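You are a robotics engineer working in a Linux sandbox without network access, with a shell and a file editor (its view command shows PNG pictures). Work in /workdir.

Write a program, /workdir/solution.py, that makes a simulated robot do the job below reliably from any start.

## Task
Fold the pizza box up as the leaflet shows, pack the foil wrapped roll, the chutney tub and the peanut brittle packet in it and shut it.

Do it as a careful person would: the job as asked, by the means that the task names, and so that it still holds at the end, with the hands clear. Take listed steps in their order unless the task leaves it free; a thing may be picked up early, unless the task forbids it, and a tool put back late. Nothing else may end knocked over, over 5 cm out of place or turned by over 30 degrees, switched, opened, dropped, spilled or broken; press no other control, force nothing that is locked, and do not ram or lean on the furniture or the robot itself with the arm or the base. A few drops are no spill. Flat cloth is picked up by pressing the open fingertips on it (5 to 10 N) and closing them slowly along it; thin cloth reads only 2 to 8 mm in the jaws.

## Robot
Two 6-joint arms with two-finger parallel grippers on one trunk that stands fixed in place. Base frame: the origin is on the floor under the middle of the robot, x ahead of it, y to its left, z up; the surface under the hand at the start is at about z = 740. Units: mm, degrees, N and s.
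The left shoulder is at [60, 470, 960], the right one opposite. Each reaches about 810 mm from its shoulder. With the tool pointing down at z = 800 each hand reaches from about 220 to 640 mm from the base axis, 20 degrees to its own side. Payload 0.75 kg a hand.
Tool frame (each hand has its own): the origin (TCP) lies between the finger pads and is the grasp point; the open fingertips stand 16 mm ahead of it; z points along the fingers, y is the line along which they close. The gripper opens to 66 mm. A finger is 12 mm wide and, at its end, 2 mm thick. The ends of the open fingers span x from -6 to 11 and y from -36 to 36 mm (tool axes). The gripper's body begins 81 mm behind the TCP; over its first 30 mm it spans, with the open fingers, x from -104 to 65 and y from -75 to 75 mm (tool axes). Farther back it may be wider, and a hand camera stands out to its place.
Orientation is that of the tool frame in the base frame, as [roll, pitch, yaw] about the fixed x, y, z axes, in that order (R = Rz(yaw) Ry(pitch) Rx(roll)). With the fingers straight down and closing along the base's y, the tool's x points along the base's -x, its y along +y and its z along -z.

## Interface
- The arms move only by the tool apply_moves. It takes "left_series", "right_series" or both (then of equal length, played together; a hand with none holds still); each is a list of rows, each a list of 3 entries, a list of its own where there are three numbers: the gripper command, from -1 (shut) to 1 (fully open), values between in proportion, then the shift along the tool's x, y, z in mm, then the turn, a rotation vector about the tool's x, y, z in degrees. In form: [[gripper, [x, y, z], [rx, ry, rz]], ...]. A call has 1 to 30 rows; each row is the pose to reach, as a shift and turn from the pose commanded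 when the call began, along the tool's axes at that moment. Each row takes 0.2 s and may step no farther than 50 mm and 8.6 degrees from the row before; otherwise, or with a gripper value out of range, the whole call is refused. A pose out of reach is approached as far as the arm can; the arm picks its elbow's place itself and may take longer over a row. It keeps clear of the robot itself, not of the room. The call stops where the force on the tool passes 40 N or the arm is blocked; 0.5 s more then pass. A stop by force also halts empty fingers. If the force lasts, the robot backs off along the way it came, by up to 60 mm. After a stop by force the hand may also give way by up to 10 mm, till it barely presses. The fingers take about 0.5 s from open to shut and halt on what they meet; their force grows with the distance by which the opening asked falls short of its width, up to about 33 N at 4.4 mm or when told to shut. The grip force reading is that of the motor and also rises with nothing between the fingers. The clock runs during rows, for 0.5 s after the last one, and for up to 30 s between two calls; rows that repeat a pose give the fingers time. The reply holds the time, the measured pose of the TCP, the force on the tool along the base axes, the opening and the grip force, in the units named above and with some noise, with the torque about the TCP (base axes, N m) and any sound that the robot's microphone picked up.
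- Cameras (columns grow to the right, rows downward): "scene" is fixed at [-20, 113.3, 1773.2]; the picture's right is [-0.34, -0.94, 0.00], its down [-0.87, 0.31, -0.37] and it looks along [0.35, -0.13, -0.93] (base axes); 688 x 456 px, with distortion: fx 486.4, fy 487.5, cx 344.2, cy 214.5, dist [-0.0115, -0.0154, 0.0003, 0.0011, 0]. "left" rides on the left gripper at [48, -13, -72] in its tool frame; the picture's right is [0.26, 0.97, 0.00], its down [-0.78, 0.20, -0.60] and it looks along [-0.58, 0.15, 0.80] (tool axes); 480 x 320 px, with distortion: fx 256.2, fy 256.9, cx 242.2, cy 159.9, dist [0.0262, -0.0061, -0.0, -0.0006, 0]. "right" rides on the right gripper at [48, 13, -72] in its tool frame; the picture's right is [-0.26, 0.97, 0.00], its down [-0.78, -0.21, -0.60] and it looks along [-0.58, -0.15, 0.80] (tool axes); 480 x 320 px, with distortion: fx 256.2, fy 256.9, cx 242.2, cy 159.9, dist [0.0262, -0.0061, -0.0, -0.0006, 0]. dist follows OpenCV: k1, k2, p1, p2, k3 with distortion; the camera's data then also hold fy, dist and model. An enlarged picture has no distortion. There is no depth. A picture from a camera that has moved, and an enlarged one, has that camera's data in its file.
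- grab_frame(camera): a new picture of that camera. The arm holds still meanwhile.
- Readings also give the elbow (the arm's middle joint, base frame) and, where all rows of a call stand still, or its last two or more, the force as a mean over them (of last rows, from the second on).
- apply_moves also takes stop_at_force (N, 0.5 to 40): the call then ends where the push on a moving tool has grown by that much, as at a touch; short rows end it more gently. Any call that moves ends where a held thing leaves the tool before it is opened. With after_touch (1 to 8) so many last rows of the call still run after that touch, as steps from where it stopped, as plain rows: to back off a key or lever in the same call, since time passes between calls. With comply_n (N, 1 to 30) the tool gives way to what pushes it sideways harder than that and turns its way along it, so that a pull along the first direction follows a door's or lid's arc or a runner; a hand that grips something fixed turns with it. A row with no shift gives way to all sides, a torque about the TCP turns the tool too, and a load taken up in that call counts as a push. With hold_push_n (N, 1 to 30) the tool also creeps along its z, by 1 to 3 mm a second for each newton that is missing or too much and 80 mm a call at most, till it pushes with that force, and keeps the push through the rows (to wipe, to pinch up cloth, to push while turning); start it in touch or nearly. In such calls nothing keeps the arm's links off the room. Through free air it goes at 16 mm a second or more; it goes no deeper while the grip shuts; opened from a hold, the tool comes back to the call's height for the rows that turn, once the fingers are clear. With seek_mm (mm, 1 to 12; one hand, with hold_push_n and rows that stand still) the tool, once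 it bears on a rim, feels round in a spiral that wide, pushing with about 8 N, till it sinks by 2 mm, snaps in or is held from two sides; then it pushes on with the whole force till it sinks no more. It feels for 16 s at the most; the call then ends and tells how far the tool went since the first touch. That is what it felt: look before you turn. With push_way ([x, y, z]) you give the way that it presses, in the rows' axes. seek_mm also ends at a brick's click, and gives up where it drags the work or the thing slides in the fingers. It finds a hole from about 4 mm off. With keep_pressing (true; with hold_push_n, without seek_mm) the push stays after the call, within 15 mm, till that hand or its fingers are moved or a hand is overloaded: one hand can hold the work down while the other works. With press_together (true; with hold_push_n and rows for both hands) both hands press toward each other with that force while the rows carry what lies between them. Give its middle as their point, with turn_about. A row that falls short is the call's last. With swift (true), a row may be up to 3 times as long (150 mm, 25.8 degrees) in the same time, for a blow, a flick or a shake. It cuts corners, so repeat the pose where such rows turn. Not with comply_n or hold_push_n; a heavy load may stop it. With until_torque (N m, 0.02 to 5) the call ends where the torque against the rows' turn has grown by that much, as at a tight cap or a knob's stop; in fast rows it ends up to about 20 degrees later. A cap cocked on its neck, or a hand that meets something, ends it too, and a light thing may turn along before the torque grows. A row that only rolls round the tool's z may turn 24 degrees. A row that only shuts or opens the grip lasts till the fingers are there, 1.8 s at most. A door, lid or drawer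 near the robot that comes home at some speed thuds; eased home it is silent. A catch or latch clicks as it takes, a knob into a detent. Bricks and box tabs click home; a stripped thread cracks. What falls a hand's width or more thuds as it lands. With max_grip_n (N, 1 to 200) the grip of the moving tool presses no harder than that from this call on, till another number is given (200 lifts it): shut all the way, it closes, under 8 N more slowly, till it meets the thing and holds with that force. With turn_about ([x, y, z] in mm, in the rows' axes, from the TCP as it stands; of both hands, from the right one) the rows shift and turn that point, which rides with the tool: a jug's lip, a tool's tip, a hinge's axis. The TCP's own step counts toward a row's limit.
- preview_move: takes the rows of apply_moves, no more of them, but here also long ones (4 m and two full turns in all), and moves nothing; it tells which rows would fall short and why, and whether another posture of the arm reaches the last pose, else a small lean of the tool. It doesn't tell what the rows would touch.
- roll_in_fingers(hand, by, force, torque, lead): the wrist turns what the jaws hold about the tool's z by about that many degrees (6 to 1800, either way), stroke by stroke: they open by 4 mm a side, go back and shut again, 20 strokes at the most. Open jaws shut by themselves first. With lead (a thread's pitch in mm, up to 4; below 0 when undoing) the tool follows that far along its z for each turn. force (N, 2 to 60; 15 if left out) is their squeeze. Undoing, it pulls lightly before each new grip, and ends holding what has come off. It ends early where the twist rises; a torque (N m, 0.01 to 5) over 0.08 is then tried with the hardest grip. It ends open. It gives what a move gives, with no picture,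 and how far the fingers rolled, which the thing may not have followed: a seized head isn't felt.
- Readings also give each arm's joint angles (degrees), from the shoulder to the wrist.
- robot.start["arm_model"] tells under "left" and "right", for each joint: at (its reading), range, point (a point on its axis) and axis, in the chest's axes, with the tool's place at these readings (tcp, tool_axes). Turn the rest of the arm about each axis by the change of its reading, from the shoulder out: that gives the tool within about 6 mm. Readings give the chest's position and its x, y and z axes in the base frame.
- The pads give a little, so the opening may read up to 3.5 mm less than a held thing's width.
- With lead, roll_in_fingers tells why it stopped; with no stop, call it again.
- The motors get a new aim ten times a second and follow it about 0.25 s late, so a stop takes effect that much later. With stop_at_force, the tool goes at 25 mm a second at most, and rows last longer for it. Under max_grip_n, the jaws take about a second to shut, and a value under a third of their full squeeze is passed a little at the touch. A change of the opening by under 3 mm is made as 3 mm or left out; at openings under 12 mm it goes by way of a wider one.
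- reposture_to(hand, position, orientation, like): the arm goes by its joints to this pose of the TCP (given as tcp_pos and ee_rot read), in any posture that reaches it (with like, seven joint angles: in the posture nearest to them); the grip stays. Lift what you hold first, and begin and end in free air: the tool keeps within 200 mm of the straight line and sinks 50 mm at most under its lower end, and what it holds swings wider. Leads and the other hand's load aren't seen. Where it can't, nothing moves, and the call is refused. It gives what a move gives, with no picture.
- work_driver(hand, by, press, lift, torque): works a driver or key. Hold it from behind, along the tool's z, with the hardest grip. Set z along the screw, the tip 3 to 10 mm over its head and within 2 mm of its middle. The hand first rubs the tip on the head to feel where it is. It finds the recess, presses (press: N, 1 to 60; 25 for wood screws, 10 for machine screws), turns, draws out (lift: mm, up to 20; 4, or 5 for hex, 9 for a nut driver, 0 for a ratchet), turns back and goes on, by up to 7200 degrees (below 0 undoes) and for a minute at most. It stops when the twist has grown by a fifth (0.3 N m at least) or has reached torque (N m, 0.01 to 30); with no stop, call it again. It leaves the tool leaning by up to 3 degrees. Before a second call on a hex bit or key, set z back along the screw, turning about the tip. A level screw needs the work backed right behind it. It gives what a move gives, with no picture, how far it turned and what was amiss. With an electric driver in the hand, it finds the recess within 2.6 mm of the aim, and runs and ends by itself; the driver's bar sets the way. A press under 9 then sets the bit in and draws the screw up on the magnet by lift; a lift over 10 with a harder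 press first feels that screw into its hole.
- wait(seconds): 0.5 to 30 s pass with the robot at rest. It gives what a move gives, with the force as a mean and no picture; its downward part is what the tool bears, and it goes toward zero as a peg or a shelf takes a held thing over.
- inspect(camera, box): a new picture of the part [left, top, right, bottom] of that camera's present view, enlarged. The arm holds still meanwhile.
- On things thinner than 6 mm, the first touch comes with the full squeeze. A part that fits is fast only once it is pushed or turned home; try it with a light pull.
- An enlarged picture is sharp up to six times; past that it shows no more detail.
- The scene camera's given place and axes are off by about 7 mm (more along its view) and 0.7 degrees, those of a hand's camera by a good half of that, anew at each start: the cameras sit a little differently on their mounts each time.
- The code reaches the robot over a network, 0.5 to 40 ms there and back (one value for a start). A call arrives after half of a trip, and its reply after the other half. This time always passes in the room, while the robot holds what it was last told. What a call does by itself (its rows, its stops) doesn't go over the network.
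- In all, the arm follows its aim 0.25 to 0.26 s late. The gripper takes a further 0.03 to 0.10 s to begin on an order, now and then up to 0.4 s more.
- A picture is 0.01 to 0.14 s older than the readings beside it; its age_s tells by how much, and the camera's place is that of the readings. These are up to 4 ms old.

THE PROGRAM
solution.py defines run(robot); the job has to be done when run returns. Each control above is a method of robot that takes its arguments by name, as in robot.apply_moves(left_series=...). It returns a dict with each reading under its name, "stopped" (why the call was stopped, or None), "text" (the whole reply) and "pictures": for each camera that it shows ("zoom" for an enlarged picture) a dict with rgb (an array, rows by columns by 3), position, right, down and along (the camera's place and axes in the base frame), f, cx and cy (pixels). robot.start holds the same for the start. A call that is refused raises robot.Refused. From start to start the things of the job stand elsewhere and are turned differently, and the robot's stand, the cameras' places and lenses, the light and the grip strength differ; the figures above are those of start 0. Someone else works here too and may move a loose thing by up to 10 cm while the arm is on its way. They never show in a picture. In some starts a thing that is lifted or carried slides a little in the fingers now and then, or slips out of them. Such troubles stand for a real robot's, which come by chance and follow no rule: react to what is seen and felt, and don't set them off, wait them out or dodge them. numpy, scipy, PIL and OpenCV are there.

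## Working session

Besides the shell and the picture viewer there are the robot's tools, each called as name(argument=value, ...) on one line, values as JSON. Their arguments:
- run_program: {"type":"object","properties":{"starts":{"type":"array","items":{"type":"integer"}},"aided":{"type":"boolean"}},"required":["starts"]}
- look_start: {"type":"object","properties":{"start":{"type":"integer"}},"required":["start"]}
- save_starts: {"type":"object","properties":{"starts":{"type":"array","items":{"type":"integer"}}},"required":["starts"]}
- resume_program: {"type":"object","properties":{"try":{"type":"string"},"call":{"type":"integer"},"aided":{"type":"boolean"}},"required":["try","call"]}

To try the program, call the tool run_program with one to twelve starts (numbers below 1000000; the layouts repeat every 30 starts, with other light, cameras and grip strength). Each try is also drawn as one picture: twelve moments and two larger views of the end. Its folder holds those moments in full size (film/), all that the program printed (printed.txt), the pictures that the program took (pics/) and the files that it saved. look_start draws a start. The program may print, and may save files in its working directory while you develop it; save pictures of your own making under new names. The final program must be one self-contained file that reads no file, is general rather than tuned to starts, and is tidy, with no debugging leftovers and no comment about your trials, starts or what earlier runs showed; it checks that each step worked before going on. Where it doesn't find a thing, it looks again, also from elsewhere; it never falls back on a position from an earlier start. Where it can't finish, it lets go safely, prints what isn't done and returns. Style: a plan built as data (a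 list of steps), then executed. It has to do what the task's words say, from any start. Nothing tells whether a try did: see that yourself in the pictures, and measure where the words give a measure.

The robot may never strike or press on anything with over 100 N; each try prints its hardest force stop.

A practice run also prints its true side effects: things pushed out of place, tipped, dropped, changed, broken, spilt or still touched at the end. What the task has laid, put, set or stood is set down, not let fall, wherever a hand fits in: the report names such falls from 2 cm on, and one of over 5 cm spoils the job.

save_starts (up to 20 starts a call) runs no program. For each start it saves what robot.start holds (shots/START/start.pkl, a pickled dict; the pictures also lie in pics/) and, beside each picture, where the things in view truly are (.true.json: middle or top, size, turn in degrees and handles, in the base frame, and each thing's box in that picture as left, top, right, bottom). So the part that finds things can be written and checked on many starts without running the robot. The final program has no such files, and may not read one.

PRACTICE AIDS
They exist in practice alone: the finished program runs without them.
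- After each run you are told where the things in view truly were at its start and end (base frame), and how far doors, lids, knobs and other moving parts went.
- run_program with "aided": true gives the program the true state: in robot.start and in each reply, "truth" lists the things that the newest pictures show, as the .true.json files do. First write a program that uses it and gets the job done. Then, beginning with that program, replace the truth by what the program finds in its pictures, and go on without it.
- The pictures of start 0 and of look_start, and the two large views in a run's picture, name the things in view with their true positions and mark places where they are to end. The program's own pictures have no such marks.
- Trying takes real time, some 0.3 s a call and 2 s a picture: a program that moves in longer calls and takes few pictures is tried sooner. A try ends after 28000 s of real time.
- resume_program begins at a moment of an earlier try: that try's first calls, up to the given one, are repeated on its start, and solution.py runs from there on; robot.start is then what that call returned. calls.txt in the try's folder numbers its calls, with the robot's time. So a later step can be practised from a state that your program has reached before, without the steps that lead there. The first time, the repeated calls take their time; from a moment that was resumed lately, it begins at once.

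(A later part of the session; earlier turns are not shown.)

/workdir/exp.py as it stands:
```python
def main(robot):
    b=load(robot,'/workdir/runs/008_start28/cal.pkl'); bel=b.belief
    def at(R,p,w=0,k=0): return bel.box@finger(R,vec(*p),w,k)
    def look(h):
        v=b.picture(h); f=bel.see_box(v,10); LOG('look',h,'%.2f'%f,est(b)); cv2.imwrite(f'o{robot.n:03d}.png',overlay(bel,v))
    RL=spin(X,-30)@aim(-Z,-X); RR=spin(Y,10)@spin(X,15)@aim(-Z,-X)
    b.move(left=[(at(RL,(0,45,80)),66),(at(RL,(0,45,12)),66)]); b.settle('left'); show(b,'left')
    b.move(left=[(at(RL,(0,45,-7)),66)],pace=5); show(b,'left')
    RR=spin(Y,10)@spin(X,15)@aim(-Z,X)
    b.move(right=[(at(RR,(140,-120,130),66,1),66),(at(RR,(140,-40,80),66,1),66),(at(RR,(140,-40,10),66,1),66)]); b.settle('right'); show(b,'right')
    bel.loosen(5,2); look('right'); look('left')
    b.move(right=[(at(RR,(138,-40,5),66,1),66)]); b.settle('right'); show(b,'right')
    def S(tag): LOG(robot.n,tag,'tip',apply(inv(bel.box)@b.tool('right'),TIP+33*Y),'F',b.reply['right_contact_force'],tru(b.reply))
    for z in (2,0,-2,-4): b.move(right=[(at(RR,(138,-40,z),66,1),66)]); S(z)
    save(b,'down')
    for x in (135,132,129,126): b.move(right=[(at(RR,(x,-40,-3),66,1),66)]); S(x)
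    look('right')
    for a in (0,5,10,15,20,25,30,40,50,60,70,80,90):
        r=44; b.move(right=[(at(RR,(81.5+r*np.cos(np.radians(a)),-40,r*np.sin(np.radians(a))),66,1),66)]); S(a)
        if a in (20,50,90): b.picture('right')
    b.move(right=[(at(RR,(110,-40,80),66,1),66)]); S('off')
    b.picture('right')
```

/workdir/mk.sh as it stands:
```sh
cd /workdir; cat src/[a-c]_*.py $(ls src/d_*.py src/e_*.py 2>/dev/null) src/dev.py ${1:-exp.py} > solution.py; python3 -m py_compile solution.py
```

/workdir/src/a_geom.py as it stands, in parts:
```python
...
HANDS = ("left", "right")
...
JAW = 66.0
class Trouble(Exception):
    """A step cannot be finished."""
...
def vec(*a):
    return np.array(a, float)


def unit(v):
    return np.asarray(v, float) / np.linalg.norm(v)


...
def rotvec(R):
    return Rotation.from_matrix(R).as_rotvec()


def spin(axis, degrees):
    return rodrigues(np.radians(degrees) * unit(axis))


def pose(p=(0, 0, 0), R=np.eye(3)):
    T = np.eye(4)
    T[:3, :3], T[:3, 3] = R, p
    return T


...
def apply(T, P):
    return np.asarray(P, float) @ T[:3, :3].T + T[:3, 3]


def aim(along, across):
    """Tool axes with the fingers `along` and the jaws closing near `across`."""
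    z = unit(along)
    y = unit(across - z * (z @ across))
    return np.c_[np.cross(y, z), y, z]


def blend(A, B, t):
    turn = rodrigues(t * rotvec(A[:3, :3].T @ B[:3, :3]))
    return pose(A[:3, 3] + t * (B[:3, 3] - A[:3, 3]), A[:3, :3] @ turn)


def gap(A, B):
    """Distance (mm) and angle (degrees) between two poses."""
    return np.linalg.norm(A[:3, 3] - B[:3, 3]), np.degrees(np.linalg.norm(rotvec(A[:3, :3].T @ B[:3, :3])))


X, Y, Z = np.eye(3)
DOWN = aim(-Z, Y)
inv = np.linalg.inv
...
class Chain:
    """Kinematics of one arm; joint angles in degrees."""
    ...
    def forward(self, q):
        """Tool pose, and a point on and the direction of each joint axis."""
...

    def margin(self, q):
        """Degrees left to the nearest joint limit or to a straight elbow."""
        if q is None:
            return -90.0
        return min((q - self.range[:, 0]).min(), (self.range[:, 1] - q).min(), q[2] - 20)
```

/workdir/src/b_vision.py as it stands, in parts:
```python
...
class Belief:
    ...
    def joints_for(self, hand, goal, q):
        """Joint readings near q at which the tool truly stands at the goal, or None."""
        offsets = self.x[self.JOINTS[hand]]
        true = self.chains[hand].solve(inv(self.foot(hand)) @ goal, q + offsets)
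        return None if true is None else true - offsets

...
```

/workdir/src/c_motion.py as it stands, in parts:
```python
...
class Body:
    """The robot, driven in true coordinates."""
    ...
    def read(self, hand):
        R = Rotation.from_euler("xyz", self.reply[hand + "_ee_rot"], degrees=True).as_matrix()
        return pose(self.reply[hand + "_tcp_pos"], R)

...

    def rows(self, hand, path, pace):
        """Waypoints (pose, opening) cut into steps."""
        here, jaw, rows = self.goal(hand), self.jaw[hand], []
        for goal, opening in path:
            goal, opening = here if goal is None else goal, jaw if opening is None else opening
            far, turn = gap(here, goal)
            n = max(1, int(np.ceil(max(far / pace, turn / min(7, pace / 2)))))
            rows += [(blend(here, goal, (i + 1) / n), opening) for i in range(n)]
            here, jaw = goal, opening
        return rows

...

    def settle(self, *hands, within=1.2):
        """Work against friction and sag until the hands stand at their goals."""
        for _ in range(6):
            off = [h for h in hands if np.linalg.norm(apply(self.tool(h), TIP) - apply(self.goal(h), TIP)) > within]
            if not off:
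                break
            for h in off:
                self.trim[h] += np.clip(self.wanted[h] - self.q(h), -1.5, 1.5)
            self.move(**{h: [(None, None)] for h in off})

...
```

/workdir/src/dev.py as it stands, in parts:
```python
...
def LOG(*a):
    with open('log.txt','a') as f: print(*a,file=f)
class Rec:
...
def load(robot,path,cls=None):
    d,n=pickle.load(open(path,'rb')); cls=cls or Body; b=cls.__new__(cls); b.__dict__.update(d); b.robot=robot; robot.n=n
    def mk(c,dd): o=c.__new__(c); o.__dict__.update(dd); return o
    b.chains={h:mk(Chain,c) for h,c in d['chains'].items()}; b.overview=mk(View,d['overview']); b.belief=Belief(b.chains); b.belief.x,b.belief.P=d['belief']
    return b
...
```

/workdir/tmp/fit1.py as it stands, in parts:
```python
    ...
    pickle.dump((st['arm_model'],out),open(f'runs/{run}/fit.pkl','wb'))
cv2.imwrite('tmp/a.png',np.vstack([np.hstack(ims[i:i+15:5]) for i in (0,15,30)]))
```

resume_program(try="008_start28", call=20, aided=true)

```text
start 28: the program ran to its end; ended at 39 s after 0 calls; force stops 0; side effects: none; picture: runs/009_start28/film.png
truly, at the start (base frame, mm): pizza box middle [367.0, -97.0, 741.0], turned -177.0 degrees; foil wrapped roll middle [512.0, 101.0, 752.0], turned -179.0 degrees; pizza box inside top [367.0, -99.0, 743.0], turned -177.0 degrees; chutney tub middle [312.0, 158.0, 752.0], turned 116.0 degrees; peanut brittle packet middle [435.0, 197.0, 749.0], turned -162.0 degrees; pizza box right side middle [260.0, -103.0, 741.0], turned to -0.0 degrees (shut 90.0, open 0.0); pizza box back wall middle [374.0, -209.0, 741.0], turned to -0.0 degrees (shut 90.0, open 0.0); pizza box right back ear middle [267.0, -215.0, 741.0], turned to 0.0 degrees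 (shut 90.0, open 0.0); pizza box front wall middle [361.0, 15.0, 741.0], turned to -0.0 degrees (shut 90.0, open 0.0); pizza box left side middle [474.0, -91.0, 741.0], turned to -0.0 degrees (shut 90.0, open 0.0); pizza box right front ear middle [254.0, 9.0, 741.0], turned to -0.0 degrees (shut 90.0, open 0.0); pizza box wall top middle [359.0, 44.0, 741.0], turned to -0.0 degrees (shut 90.0, open 0.0); pizza box left back ear middle [480.0, -202.0, 741.0], turned to 0.0 degrees (shut 90.0, open 0.0); pizza box inner wall middle [357.0, 73.0, 741.0], turned to -0.0 degrees (shut 90.0, open 0.0); pizza box lid middle [380.0, -316.0, 741.0], turned to 0.0 degrees (shut 90.0, open 0.0); pizza box left front ear middle [467.0, 22.0, 741.0], turned to -0.0 degrees (shut 90.0, open 0.0)
truly, at the end (base frame, mm): pizza box middle [367.0, -97.0, 741.0], turned -177.0 degrees; foil wrapped roll middle [512.0, 101.0, 752.0], turned -179.0 degrees; pizza box inside top [367.0, -99.0, 743.0], turned -177.0 degrees; chutney tub middle [312.0, 158.0, 752.0], turned 116.0 degrees; peanut brittle packet middle [435.0, 197.0, 749.0], turned -162.0 degrees; pizza box back wall middle [374.0, -209.0, 741.0], turned to -0.0 degrees (shut 90.0, open 0.0); pizza box lid middle [380.0, -316.0, 741.0], turned to 0.0 degrees (shut 90.0, open 0.0); pizza box right back ear middle [267.0, -215.0, 741.0], turned to 0.0 degrees (shut 90.0, open 0.0); pizza box right lid wing middle [283.0, -325.0, 741.0], turned to 0.0 degrees (shut 90.0, open 0.0); pizza box left back ear middle [480.0, -202.0, 741.0], turned to 0.0 degrees (shut 90.0, open 0.0); pizza box left lid wing middle [477.0, -313.0, 741.0], turned to 0.0 degrees (shut 90.0, open 0.0); pizza box right side middle [260.0, -103.0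, 741.0], turned to -0.0 degrees (shut 90.0, open 0.0); pizza box lid flap middle [386.0, -418.0, 741.0], turned to 0.0 degrees (shut 90.0, open 0.0); pizza box inner wall middle [357.0, 73.0, 741.0], turned to -0.0 degrees (shut 90.0, open 0.0); pizza box left side middle [474.0, -91.0, 741.0], turned to -0.0 degrees (shut 90.0, open 0.0); pizza box wall top middle [359.0, 44.0, 741.0], turned to -0.0 degrees (shut 90.0, open 0.0)
truly, parts that move: pizza box right side turns from 90 (shut) to 0 (open) degrees: -0 at the start, -0 to -0 on the way, -0 at the end; pizza box back wall turns from 90 (shut) to 0 (open) degrees: -0 at the start, -0 to -0 on the way, -0 at the end; pizza box right back ear turns from 90 (shut) to 0 (open) degrees: 0 at the start, 0 to 0 on the way, 0 at the end; pizza box front wall turns from 90 (shut) to 0 (open) degrees: -0 at the start, -0 to -0 on the way, -0 at the end; pizza box left side turns from 90 (shut) to 0 (open) degrees: -0 at the start, -0 to -0 on the way, -0 at the end; pizza box right front ear turns from 90 (shut) to 0 (open) degrees: -0 at the start, -0 to -0 on the way, -0 at the end; pizza box wall top turns from 90 (shut) to 0 (open) degrees: -0 at the start, -0 to -0 on the way, -0 at the end; pizza box left back ear turns from 90 (shut) to 0 (open) degrees: 0 at the start, 0 to 0 on the way, 0 at the end
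,66),(at(RL,(0,45,12)),66)]); b.settle('left'); show(b,'left')
    ~~~~~~^^^^^^^^^^^^^^^^^^^^^^^^^^^^^^^^^^^^^^^^^^^^^^^^^^^^
  File "solution.py", line 534, in move
    raise Trouble(f"the {h} hand cannot reach {goal[:3, 3].round()}")
<run_path>.Trouble: the left hand cannot reach [360.  27. 860.]
```

```bash
cd /workdir; cat $(ls -d runs/* | tail -1)/log.txt
```

```text
Traceback (most recent call last):
  File "solution.py", line 628, in run
    try: main(r)
         ~~~~^^^
  File "solution.py", line 638, in main
    b.move(left=[(at(RL,(0,45,80)),66),(at(RL,(0,45,12)),66)]); b.settle('left'); show(b,'left')
    ~~~~~~^^^^^^^^^^^^^^^^^^^^^^^^^^^^^^^^^^^^^^^^^^^^^^^^^^^^
  File "solution.py", line 534, in move
    raise Trouble(f"the {h} hand cannot reach {goal[:3, 3].round()}")
<run_path>.Trouble: the left hand cannot reach [360.  27. 860.]
```

```bash
cd /workdir; python3 - <<'EOF'
s=open('src/a_geom.py').read()
s=s.replace('''def aim(along, across):
    """Tool axes with the fingers `along` and the jaws closing near `across`."""
    z = unit(along)
    y = unit(across - z * (z @ across))
    return np.c_[np.cross(y, z), y, z]
''','''def aim(along, camera_side):
    """Tool axes with the fingers pointing `along` and the hand's camera toward `camera_side`."""
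    z = unit(along)
    x = unit(camera_side - z * (z @ camera_side))
    return np.c_[x, np.cross(z, x), z]
''').replace("DOWN = aim(-Z, Y)","DOWN = aim(-Z, -X)")
s=s.replace('''    def margin(self, q):''','''    def natural(self, goal):
        """A first guess at the elbow-up posture for a goal."""
        reach = apply(goal, (0, 0, -200)) - self.points[1]
        start = self.points[4] - self.points[1]
        swing = np.degrees(np.arctan2(np.cross(start, reach)[2], start[:2] @ reach[:2])) * self.axes[0][2]
        q = vec(self.zero[0] + swing, 30, 85, 0, 65, 0)
        T, _, axes = self.forward(q)
        q[5] = np.degrees(np.arctan2(np.cross(T[:3, 0], goal[:3, 0]) @ axes[5], T[:3, 0] @ goal[:3, 0]))
        return q

    def margin(self, q):''')
open('src/a_geom.py','w').write(s)
s=open('src/c_motion.py').read()
a=s.index("    def rows(self"); b=s.index("    def settle(")
s=s[:a]+'''    def posture(self, hand, goal):
        """Joint readings for a goal in the elbow-up posture, or None."""
        q = self.belief.joints_for(hand, goal, self.chains[hand].natural(goal))
        if q is not None:
            q[5] = (q[5] + 180) % 360 - 180
        return q

    def rows(self, hand, path, pace):
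        """Waypoints (pose, opening[, by joints]) cut into steps of (joint readings, opening)."""
        chain, rows = self.chains[hand], []
        here, q, jaw = self.goal(hand), self.wanted[hand], self.jaw[hand]
        for goal, opening, *by_joints in path:
            goal, jaw = here if goal is None else goal, jaw if opening is None else opening
            far, turn = gap(here, goal)
            if by_joints:
                end = self.posture(hand, goal)
                n = 1 if end is None else int(max(far / pace, np.abs(end - q).max() / 5, turn / 5)) + 1
                steps = [end] if end is None else list(np.linspace(q, end, n + 1)[1:])
            else:
                n, steps = int(max(far / pace, turn / min(6, pace / 2))) + 1, []
                for i in range(n):
                    steps.append(q if q is None else self.belief.joints_for(hand, blend(here, goal, (i + 1) / n), q))
                    q = steps[-1]
            if min(map(chain.margin, steps)) < 0:
                raise Trouble(f"the {hand} hand cannot reach {goal[:3, 3].round()}")
            rows += [(step, jaw) for step in steps]
            here, q = goal, steps[-1]
        return rows

    def move(self, pace=30.0, **paths):
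        """Run both hands' waypoints together. False if the robot stopped."""
        options = {k: paths.pop(k) for k in list(paths) if k not in HANDS}
        plans = {h: self.rows(h, path, pace) for h, path in paths.items()}
        count = max(map(len, plans.values()))
        for first in range(0, count, 30):
            series, last = {}, {}
            for h, rows in plans.items():
                series[h + "_series"] = []
                for i in range(first, min(first + 30, count)):
                    q, opening = rows[min(i, len(rows) - 1)]
                    last[h] = q, opening, self.chains[h].forward(q + self.trim[h])[0]
                    step = inv(self.sent[h]) @ last[h][2]
                    turn = np.degrees(rotvec(step[:3, :3]))
                    series[h + "_series"].append([2 * opening / JAW - 1, step[:3, 3].tolist(), turn.tolist()])
            self.reply = self.robot.apply_moves(**series, **options)
            for h in plans:
                self.wanted[h], self.jaw[h], self.sent[h] = last[h]
            if self.reply["stopped"]:
                for h in plans:
                    self.wanted[h], self.trim[h] = self.q(h), np.zeros(6)
                    self.sent[h] = self.chains[h].forward(self.q(h))[0]
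                return False
        return True

'''+s[b:]
open('src/c_motion.py','w').write(s)
s=open('exp.py').read()
s=s.replace("RL=spin(X,-30)@aim(-Z,-X); RR=spin(Y,10)@spin(X,15)@aim(-Z,-X)","RL=spin(X,-30)@aim(-Z,Y)").replace("@aim(-Z,X)","@aim(-Z,-Y)").replace(",66,1),66)",",66,-1),66)").replace("TIP+33*Y","TIP-33*Y")
open('exp.py','w').write(s)
EOF
sh mk.sh
```

```text
(no output)
```

resume_program(try="008_start28", call=20, aided=true)

```text
start 28: the program ran to its end; ended at 70 s after 40 calls; force stops 0; side effects: snack box is still touched; picture: runs/010_start28/film.png
truly, at the start (base frame, mm): pizza box middle [367.0, -97.0, 741.0], turned -177.0 degrees; foil wrapped roll middle [512.0, 101.0, 752.0], turned -179.0 degrees; pizza box inside top [367.0, -99.0, 743.0], turned -177.0 degrees; chutney tub middle [312.0, 158.0, 752.0], turned 116.0 degrees; peanut brittle packet middle [435.0, 197.0, 749.0], turned -162.0 degrees; pizza box right side middle [260.0, -103.0, 741.0], turned to -0.0 degrees (shut 90.0, open 0.0); pizza box back wall middle [374.0, -209.0, 741.0], turned to -0.0 degrees (shut 90.0, open 0.0); pizza box right back ear middle [267.0, -215.0, 741.0], turned to 0.0 degrees (shut 90.0, open 0.0); pizza box front wall middle [361.0, 15.0, 741.0], turned to -0.0 degrees (shut 90.0, open 0.0); pizza box left side middle [474.0, -91.0, 741.0], turned to -0.0 degrees (shut 90.0, open 0.0); pizza box right front ear middle [254.0, 9.0, 741.0], turned to -0.0 degrees (shut 90.0, open 0.0); pizza box wall top middle [359.0, 44.0, 741.0], turned to -0.0 degrees (shut 90.0, open 0.0); pizza box left back ear middle [480.0, -202.0, 741.0], turned to 0.0 degrees (shut 90.0, open 0.0); pizza box inner wall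 middle [357.0, 73.0, 741.0], turned to -0.0 degrees (shut 90.0, open 0.0); pizza box lid middle [380.0, -316.0, 741.0], turned to 0.0 degrees (shut 90.0, open 0.0); pizza box left front ear middle [467.0, 22.0, 741.0], turned to -0.0 degrees (shut 90.0, open 0.0)
truly, at the end (base frame, mm): pizza box middle [362.0, -102.0, 741.0], turned 180.0 degrees; foil wrapped roll middle [512.0, 101.0, 752.0], turned -179.0 degrees; pizza box inside top [362.0, -103.0, 743.0], turned 180.0 degrees; chutney tub middle [312.0, 158.0, 752.0], turned 116.0 degrees; peanut brittle packet middle [435.0, 197.0, 749.0], turned -162.0 degrees; pizza box front wall middle [362.0, 11.0, 742.0], turned to 0.0 degrees (shut 90.0, open 0.0); pizza box wall top middle [362.0, 40.0, 742.0], turned to -0.0 degrees (shut 90.0, open 0.0); pizza box left side middle [470.0, -102.0, 742.0], turned to 1.1 degrees (shut 90.0, open 0.0); pizza box inner wall middle [363.0, 68.0, 742.0], turned to -0.0 degrees (shut 90.0, open 0.0); pizza box left back ear middle [469.0, -213.0, 742.0], turned to 0.0 degrees (shut 90.0, open 0.0); pizza box left front ear middle [470.0, 11.0, 742.0], turned to 0.0 degrees (shut 90.0, open 0.0); pizza box right side middle [255.0, -102.0, 742.0], turned to 0.0 degrees (shut 90.0, open 0.0); pizza box right front ear middle [255.0, 11.0, 742.0], turned to 0.0 degrees (shut 90.0, open 0.0); pizza box back wall middle [362.0, -214.0, 741.0], turned to 0.0 degrees (shut 90.0, open 0.0); pizza box right back ear middle [255.0, -213.0, 742.0], turned to 0.0 degrees (shut 90.0, open 0.0); pizza box left lid wing middle [459.0, -324.0, 742.0], turned to 0.0 degrees (shut 90.0, open 0.0)
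truly, parts that move: pizza box right side turns from 90 (shut) to 0 (open) degrees: -0 at the start, -0 to -0 on the way, 0 at the end; pizza box back wall turns from 90 (shut) to 0 (open) degrees: -0 at the start, -0 to -0 on the way, 0 at the end; pizza box right back ear turns from 90 (shut) to 0 (open) degrees: 0 at the start, 0 to 0 on the way, 0 at the end; pizza box front wall turns from 90 (shut) to 0 (open) degrees: -0 at the start, -0 to -0 on the way, 0 at the end; pizza box left side turns from 90 (shut) to 0 (open) degrees: -0 at the start, -0 to 2.6 on the way, 1.1 at the end; pizza box right front ear turns from 90 (shut) to 0 (open) degrees: -0 at the start, -0 to -0 on the way, 0 at the end; pizza box wall top turns from 90 (shut) to 0 (open) degrees: -0 at the start, -0 to -0 on the way, -0 at the end; pizza box left back ear turns from 90 (shut) to 0 (open) degrees: 0 at the start, 0 to 0 on the way, 0 at the end
```

```bash
cd /workdir; cat $(ls -d runs/* | tail -1)/log.txt
```

```text
27  l tip [ 0.4 46.  10.1] err [ 0.4  1.  -1.9] F [ 5.  -6.6 -3.9] w 65.9 0.1 | box [367, -97, 741] 3 t0 
28  l tip [ 2.  43.7  4.8] err [ 2.  -1.3 11.8] F [-5.8  9.2  7.6] w 65.9 0.1 | box [367, -97, 741] 3 t0 
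30  r tip [107.1 -39.3  16.5] err [-0.4  0.7  0.8] F [3.8 2.2 3.9] w 65.9 0.0 | box [368, -98, 741] 3 t0 
look right 0.82 est [367.7 -96.2 740. ] 3.6 
look left 0.60 est [367.6 -96.  740. ] 3.6 
33  r tip [105.8 -40.2  11.5] err [ 0.3 -0.2  0.7] F [3.8 1.2 2.8] w 65.9 0.1 | box [368, -98, 741] 3 t0 
34 2 tip [137.2 -41.2   2. ] F [3.6, 2.6, 3.9] box [368, -98, 741] 3 t0 
35 0 tip [137.  -41.2   0.6] F [-5.9, -4.3, 7.8] box [368, -98, 741] 3 t0 
36 -2 tip [137.2 -41.2   0.6] F [-6.3, -4.6, 9.5] box [368, -98, 741] 3 t0 
37 -4 tip [137.4 -41.2   0.5] F [-9.9, -6.7, 13.1] box [368, -98, 741] 3 t0 
saved down at call 37
38 135 tip [137.4 -41.3   0.5] F [8.9, 3.5, 11.5] box [368, -98, 741] 3 t0 
39 132 tip [137.2 -41.2   0.6] F [10.3, 4.3, 9.1] box [368, -98, 741] 3 t0 
40 129 tip [136.8 -41.3   0.6] F [15.2, 8.0, 6.3] box [368, -98, 741] 3 t0 
41 126 tip [136.8 -41.5   0.9] F [18.9, 9.5, 4.4] box [368, -98, 741] 3 t0 
look right 0.83 est [367.7 -96.  740. ] 3.6 
43 0 tip [135.9 -41.9   0.7] F [17.7, 9.7, 2.2] box [368, -98, 741] 3 t0 
44 5 tip [134.4 -42.2   0.7] F [15.2, 9.1, 0.2] box [368, -98, 741] 3 t0 
45 10 tip [131.5 -44.6   0.6] F [10.0, 5.6, -1.9] box [367, -99, 741] 3 t0 
46 15 tip [129.3 -47.    0.6] F [16.8, 8.3, -4.1] box [366, -99, 741] 2 t0 
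47 20 tip [127.  -49.4   0.6] F [16.9, 7.1, -7.4] box [365, -100, 741] 1 t0 
49 25 tip [125.3 -51.4   1.7] F [17.7, 7.7, -8.7] box [363, -101, 742] 1 t0 fs=1
50 30 tip [123.9 -52.3   4.8] F [16.7, 8.2, -9.2] box [362, -101, 741] 0 t0 fs=3
51 40 tip [112.7 -44.7  11.6] F [15.1, 9.9, -5.9] box [362, -101, 741] 0 t0 fs=1
52 50 tip [106.2 -44.6  16.9] F [15.6, 9.1, -5.8] box [362, -101, 741] 0 t0 fs=1
54 60 tip [100.4 -44.8  20.9] F [15.4, 10.0, -6.0] box [362, -101, 741] 0 t0 fs=1
55 70 tip [ 92.8 -45.2  25.3] F [14.4, 8.8, -5.0] box [362, -102, 741] 0 t0 fs=1
56 80 tip [ 84.6 -44.6  27.9] F [13.8, 8.4, -5.6] box [362, -102, 741] 0 t0 fs=1
57 90 tip [ 77.7 -44.6  28.7] F [13.2, 8.9, -5.3] box [362, -102, 741] 0 t0 fs=1
59 off tip [106.9 -44.1  68.7] F [-9.3, -6.9, 0.2] box [362, -102, 741] 0 t0 fs=1
```

```bash
cd /workdir
cat > exp.py <<'EOF'
def main(robot):
    b=Body(robot); rng=np.random.default_rng(0); D=[]
    b.move(left=[(pose([350,250,950],DOWN),None)],right=[(pose([350,-250,950],DOWN),None)])
    for i in range(24):
        g={}
        for h,s in (('left',1),('right',-1)):
            while True:
                R=spin(X,rng.uniform(-40,10)*s)@spin(Y,rng.uniform(-25,25))@spin(Z,rng.uniform(-100,20)*s)@DOWN
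                T=pose([rng.uniform(290,470),s*rng.uniform(120,260),rng.uniform(820,880)],R); q=b.posture(h,T)
                if b.chains[h].margin(q)>12 and q[4]>25 and apply(T,(0,0,-200))[0]>260: break
            g[h]=[(T,None,True)]
        b.move(**g)
        for k in range(3):
            q0={h:b.wanted[h].copy() for h in HANDS}; r0={h:b.q(h) for h in HANDS}
            d={h:rng.choice([-1,1],6)*rng.uniform(.3,3.5,6) for h in HANDS}
            b.move(**{h:[(b.chains[h].forward(q0[h]+d[h])[0],None)] for h in HANDS},pace=6)
            for h in HANDS: D.append((h,q0[h],r0[h],b.wanted[h].copy(),b.q(h),b.reply[h+'_contact_force']))
    pickle.dump((robot.start['arm_model'],D),open('servo.pkl','wb'))
EOF
sh mk.sh
```

```text
(no output)
```

run_program(starts=[4,21])

```text
start 4: the program ran to its end; ended at 230 s after 98 calls; force stops 0; side effects: none; picture: runs/011_start4/film.png
truly, at the start (base frame, mm): pizza box middle [395.0, -26.0, 741.0], turned -158.0 degrees; foil wrapped roll middle [476.0, 176.0, 752.0], turned 156.0 degrees; pizza box inside top [396.0, -27.0, 743.0], turned -158.0 degrees; chutney tub middle [561.0, 263.0, 752.0], turned -104.0 degrees; peanut brittle packet middle [408.0, 331.0, 749.0], turned -124.0 degrees; pizza box right side middle [296.0, -65.0, 741.0], turned to -0.0 degrees (shut 90.0, open 0.0); pizza box front wall middle [354.0, 78.0, 741.0], turned to -0.0 degrees (shut 90.0, open 0.0); pizza box right front ear middle [254.0, 39.0, 741.0], turned to -0.0 degrees (shut 90.0, open 0.0); pizza box wall top middle [343.0, 105.0, 741.0], turned to -0.0 degrees (shut 90.0, open 0.0); pizza box inner wall middle [332.0, 132.0, 741.0], turned to -0.0 degrees (shut 90.0, open 0.0); pizza box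 back wall middle [437.0, -130.0, 741.0], turned to -0.0 degrees (shut 90.0, open 0.0); pizza box left side middle [495.0, 14.0, 741.0], turned to -0.0 degrees (shut 90.0, open 0.0); pizza box right back ear middle [337.0, -169.0, 741.0], turned to 0.0 degrees (shut 90.0, open 0.0); pizza box left front ear middle [453.0, 118.0, 741.0], turned to -0.0 degrees (shut 90.0, open 0.0); pizza box left back ear middle [536.0, -90.0, 741.0], turned to 0.0 degrees (shut 90.0, open 0.0); pizza box lid middle [476.0, -230.0, 741.0], turned to 0.0 degrees (shut 90.0, open 0.0)
truly, at the end (base frame, mm): pizza box middle [395.0, -26.0, 741.0], turned -158.0 degrees; foil wrapped roll middle [476.0, 176.0, 752.0], turned 156.0 degrees; pizza box inside top [396.0, -27.0, 743.0], turned -158.0 degrees; chutney tub middle [561.0, 263.0, 752.0], turned -104.0 degrees; peanut brittle packet middle [404.0, 333.0, 749.0], turned -129.0 degrees; pizza box right back ear middle [337.0, -169.0, 741.0], turned to 0.0 degrees (shut 90.0, open 0.0); pizza box right side middle [296.0, -65.0, 741.0], turned to -0.0 degrees (shut 90.0, open 0.0); pizza box back wall middle [437.0, -130.0, 741.0], turned to -0.0 degrees (shut 90.0, open 0.0); pizza box inner wall middle [332.0, 132.0, 741.0], turned to -0.0 degrees (shut 90.0, open 0.0); pizza box right lid wing middle [388.0, -268.0, 741.0], turned to 0.0 degrees (shut 90.0, open 0.0); pizza box left front ear middle [453.0, 118.0, 741.0], turned to -0.0 degrees (shut 90.0, open 0.0); pizza box wall top middle [343.0, 105.0, 741.0], turned to -0.0 degrees (shut 90.0, open 0.0); pizza box lid middle [476.0, -230.0, 741.0], turned to 0.0 degrees (shut 90.0, open 0.0); pizza box front wall middle [354.0, 78.0, 741.0], turned to -0.0 degrees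 (shut 90.0, open 0.0); pizza box right front ear middle [254.0, 39.0, 741.0], turned to -0.0 degrees (shut 90.0, open 0.0); pizza box left back ear middle [536.0, -90.0, 741.0], turned to 0.0 degrees (shut 90.0, open 0.0)
truly, parts that move: pizza box right side turns from 90 (shut) to 0 (open) degrees: -0 at the start, -0 to -0 on the way, -0 at the end; pizza box front wall turns from 90 (shut) to 0 (open) degrees: -0 at the start, -0 to -0 on the way, -0 at the end; pizza box right front ear turns from 90 (shut) to 0 (open) degrees: -0 at the start, -0 to -0 on the way, -0 at the end; pizza box wall top turns from 90 (shut) to 0 (open) degrees: -0 at the start, -0 to -0 on the way, -0 at the end; pizza box inner wall turns from 90 (shut) to 0 (open) degrees: -0 at the start, -0 to -0 on the way, -0 at the end; pizza box back wall turns from 90 (shut) to 0 (open) degrees: -0 at the start, -0 to -0 on the way, -0 at the end; pizza box left side turns from 90 (shut) to 0 (open) degrees: -0 at the start, -0 to -0 on the way, -0 at the end; pizza box right back ear turns from 90 (shut) to 0 (open) degrees: 0 at the start, 0 to 0 on the way, 0 at the end

start 21: the program ran to its end; ended at 231 s after 98 calls; force stops 0; side effects: none; picture: runs/011_start21/film.png
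truly, at the start (base frame, mm): pizza box middle [455.0, -211.0, 741.0], turned 150.0 degrees; foil wrapped roll middle [615.0, 104.0, 752.0], turned -63.0 degrees; pizza box inside top [454.0, -213.0, 743.0], turned 150.0 degrees; chutney tub middle [504.0, 83.0, 752.0], turned 119.0 degrees; peanut brittle packet middle [387.0, 126.0, 749.0], turned -120.0 degrees; pizza box right back ear middle [306.0, -254.0, 741.0], turned to 0.0 degrees (shut 90.0, open 0.0); pizza box right side middle [362.0, -157.0, 741.0], turned to -0.0 degrees (shut 90.0, open 0.0); pizza box back wall middle [398.0, -308.0, 741.0], turned to -0.0 degrees (shut 90.0, open 0.0); pizza box right lid wing middle [259.0, -355.0, 741.0], turned to 0.0 degrees (shut 90.0, open 0.0); pizza box right front ear middle [419.0, -60.0, 741.0], turned to -0.0 degrees (shut 90.0, open 0.0); pizza box lid middle [344.0, -401.0, 741.0], turned to 0.0 degrees (shut 90.0, open 0.0); pizza box front wall middle [511.0, -114.0, 741.0], turned to -0.0 degrees (shut 90.0, open 0.0); pizza box left back ear middle [491.0, -362.0, 741.0], turned to 0.0 degrees (shut 90.0, open 0.0); pizza box left side middle [547.0, -265.0, 741.0], turned to -0.0 degrees (shut 90.0, open 0.0); pizza box wall top middle [526.0, -89.0, 741.0], turned to -0.0 degrees (shut 90.0, open 0.0); pizza box left lid wing middle [426.0, -453.0, 741.0], turned to 0.0 degrees (shut 90.0, open 0.0)
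truly, at the end (base frame, mm): pizza box middle [455.0, -211.0, 741.0], turned 150.0 degrees; foil wrapped roll middle [615.0, 104.0, 752.0], turned -63.0 degrees; pizza box inside top [454.0, -213.0, 743.0], turned 150.0 degrees; chutney tub middle [504.0, 83.0, 752.0], turned 119.0 degrees; peanut brittle packet middle [387.0, 126.0, 749.0], turned -120.0 degrees; pizza box right side middle [362.0, -157.0, 741.0], turned to -0.0 degrees (shut 90.0, open 0.0); pizza box right back ear middle [306.0, -254.0, 741.0], turned to 0.0 degrees (shut 90.0, open 0.0); pizza box right front ear middle [419.0, -60.0, 741.0], turned to -0.0 degrees (shut 90.0, open 0.0); pizza box back wall middle [398.0, -308.0, 741.0], turned to -0.0 degrees (shut 90.0, open 0.0); pizza box front wall middle [511.0, -114.0, 741.0], turned to -0.0 degrees (shut 90.0, open 0.0); pizza box wall top middle [526.0, -89.0, 741.0], turned to -0.0 degrees (shut 90.0, open 0.0); pizza box inner wall middle [540.0, -65.0, 741.0], turned to -0.0 degrees (shut 90.0, open 0.0); pizza box right lid wing middle [259.0, -355.0, 741.0], turned to 0.0 degrees (shut 90.0, open 0.0); pizza box left side middle [547.0, -265.0, 741.0], turned to -0.0 degrees (shut 90.0, open 0.0); pizza box lid middle [344.0, -401.0, 741.0], turned to 0.0 degrees (shut 90.0, open 0.0); pizza box left back ear middle [491.0, -362.0, 741.0], turned to 0.0 degrees (shut 90.0, open 0.0)
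truly, parts that move: pizza box right back ear turns from 90 (shut) to 0 (open) degrees: 0 at the start, 0 to 0 on the way, 0 at the end; pizza box right side turns from 90 (shut) to 0 (open) degrees: -0 at the start, -0 to -0 on the way, -0 at the end; pizza box back wall turns from 90 (shut) to 0 (open) degrees: -0 at the start, -0 to -0 on the way, -0 at the end; pizza box right lid wing turns from 90 (shut) to 0 (open) degrees: 0 at the start, 0 to 0 on the way, 0 at the end; pizza box right front ear turns from 90 (shut) to 0 (open) degrees: -0 at the start, -0 to -0 on the way, -0 at the end; pizza box lid turns from 90 (shut) to 0 (open) degrees: 0 at the start, 0 to 0 on the way, 0 at the end; pizza box front wall turns from 90 (shut) to 0 (open) degrees: -0 at the start, -0 to -0 on the way, -0 at the end; pizza box left back ear turns from 90 (shut) to 0 (open) degrees: 0 at the start, 0 to 0 on the way, 0 at the end
```

```bash
cd /workdir; cat src/a_geom.py src/b_vision.py src/c_motion.py src/dev.py > devlib.py; cat > tmp/servo.py <<'EOF'
import sys,glob; sys.path.insert(0,'/workdir')
from devlib import *
import matplotlib; matplotlib.use('Agg'); import matplotlib.pyplot as plt
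fig,ax=plt.subplots(4,6,figsize=(18,10)); row=0
for f in sorted(glob.glob('runs/011*/servo.pkl')):
    am,D=pickle.load(open(f,'rb'))
    for hand in HANDS:
        K=Chain(am[hand],vec(0,0,960)); E=[];M=[];TAU=[]
        for h,q0,r0,q1,r1,F in D:
            if h!=hand: continue
            T,P,A=K.forward(r1); R=T[:3,:3]
            coms=[(P[1]+P[2])/2,(P[2]+P[3])/2,(P[3]+P[4])/2,P[4]+R[:,2]*40,P[4]+R[:,2]*110+R[:,0]*-10]; ms=[.8,.5,.4,.12,.55]
            TAU.append([sum(m*9.81*np.cross((c-P[j])/1000,[0,0,-1])@A[j] for k,(c,m) in enumerate(zip(coms,ms)) if k+1>=j) for j in range(6)])
            E.append(q1-r1); M.append(r1-r0)
        E,M,TAU=map(np.array,(E,M,TAU))
        for j in range(6): ax[row,j].scatter(TAU[:,j] if j else M[:,j],E[:,j],c=np.where(M[:,j]>.25,'r',np.where(M[:,j]<-.25,'b','0.7')),s=12); ax[row,j].grid()
        row+=1
plt.tight_layout(); plt.savefig('tmp/a.png',dpi=80)
EOF
python3 tmp/servo.py
```

```text
Traceback (most recent call last):
  File "/workdir/tmp/servo.py", line 3, in <module>
    import matplotlib; matplotlib.use('Agg'); import matplotlib.pyplot as plt
    ^^^^^^^^^^^^^^^^^
ModuleNotFoundError: No module named 'matplotlib'
```

```bash
cd /workdir && ls && cat mk.sh && wc -l src/*.py
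```

```text
__pycache__
devlib.py
exp.py
lib0.py
mk.sh
mont.py
pics
runs
shots
solution.py
src
start0
tmp
vis0.py
cd /workdir; cat src/[a-c]_*.py $(ls src/d_*.py src/e_*.py 2>/dev/null) src/dev.py ${1:-exp.py} > solution.py; python3 -m py_compile solution.py
  202 src/a_geom.py
  281 src/b_vision.py
  116 src/c_motion.py
   55 src/dev.py
  654 total
```

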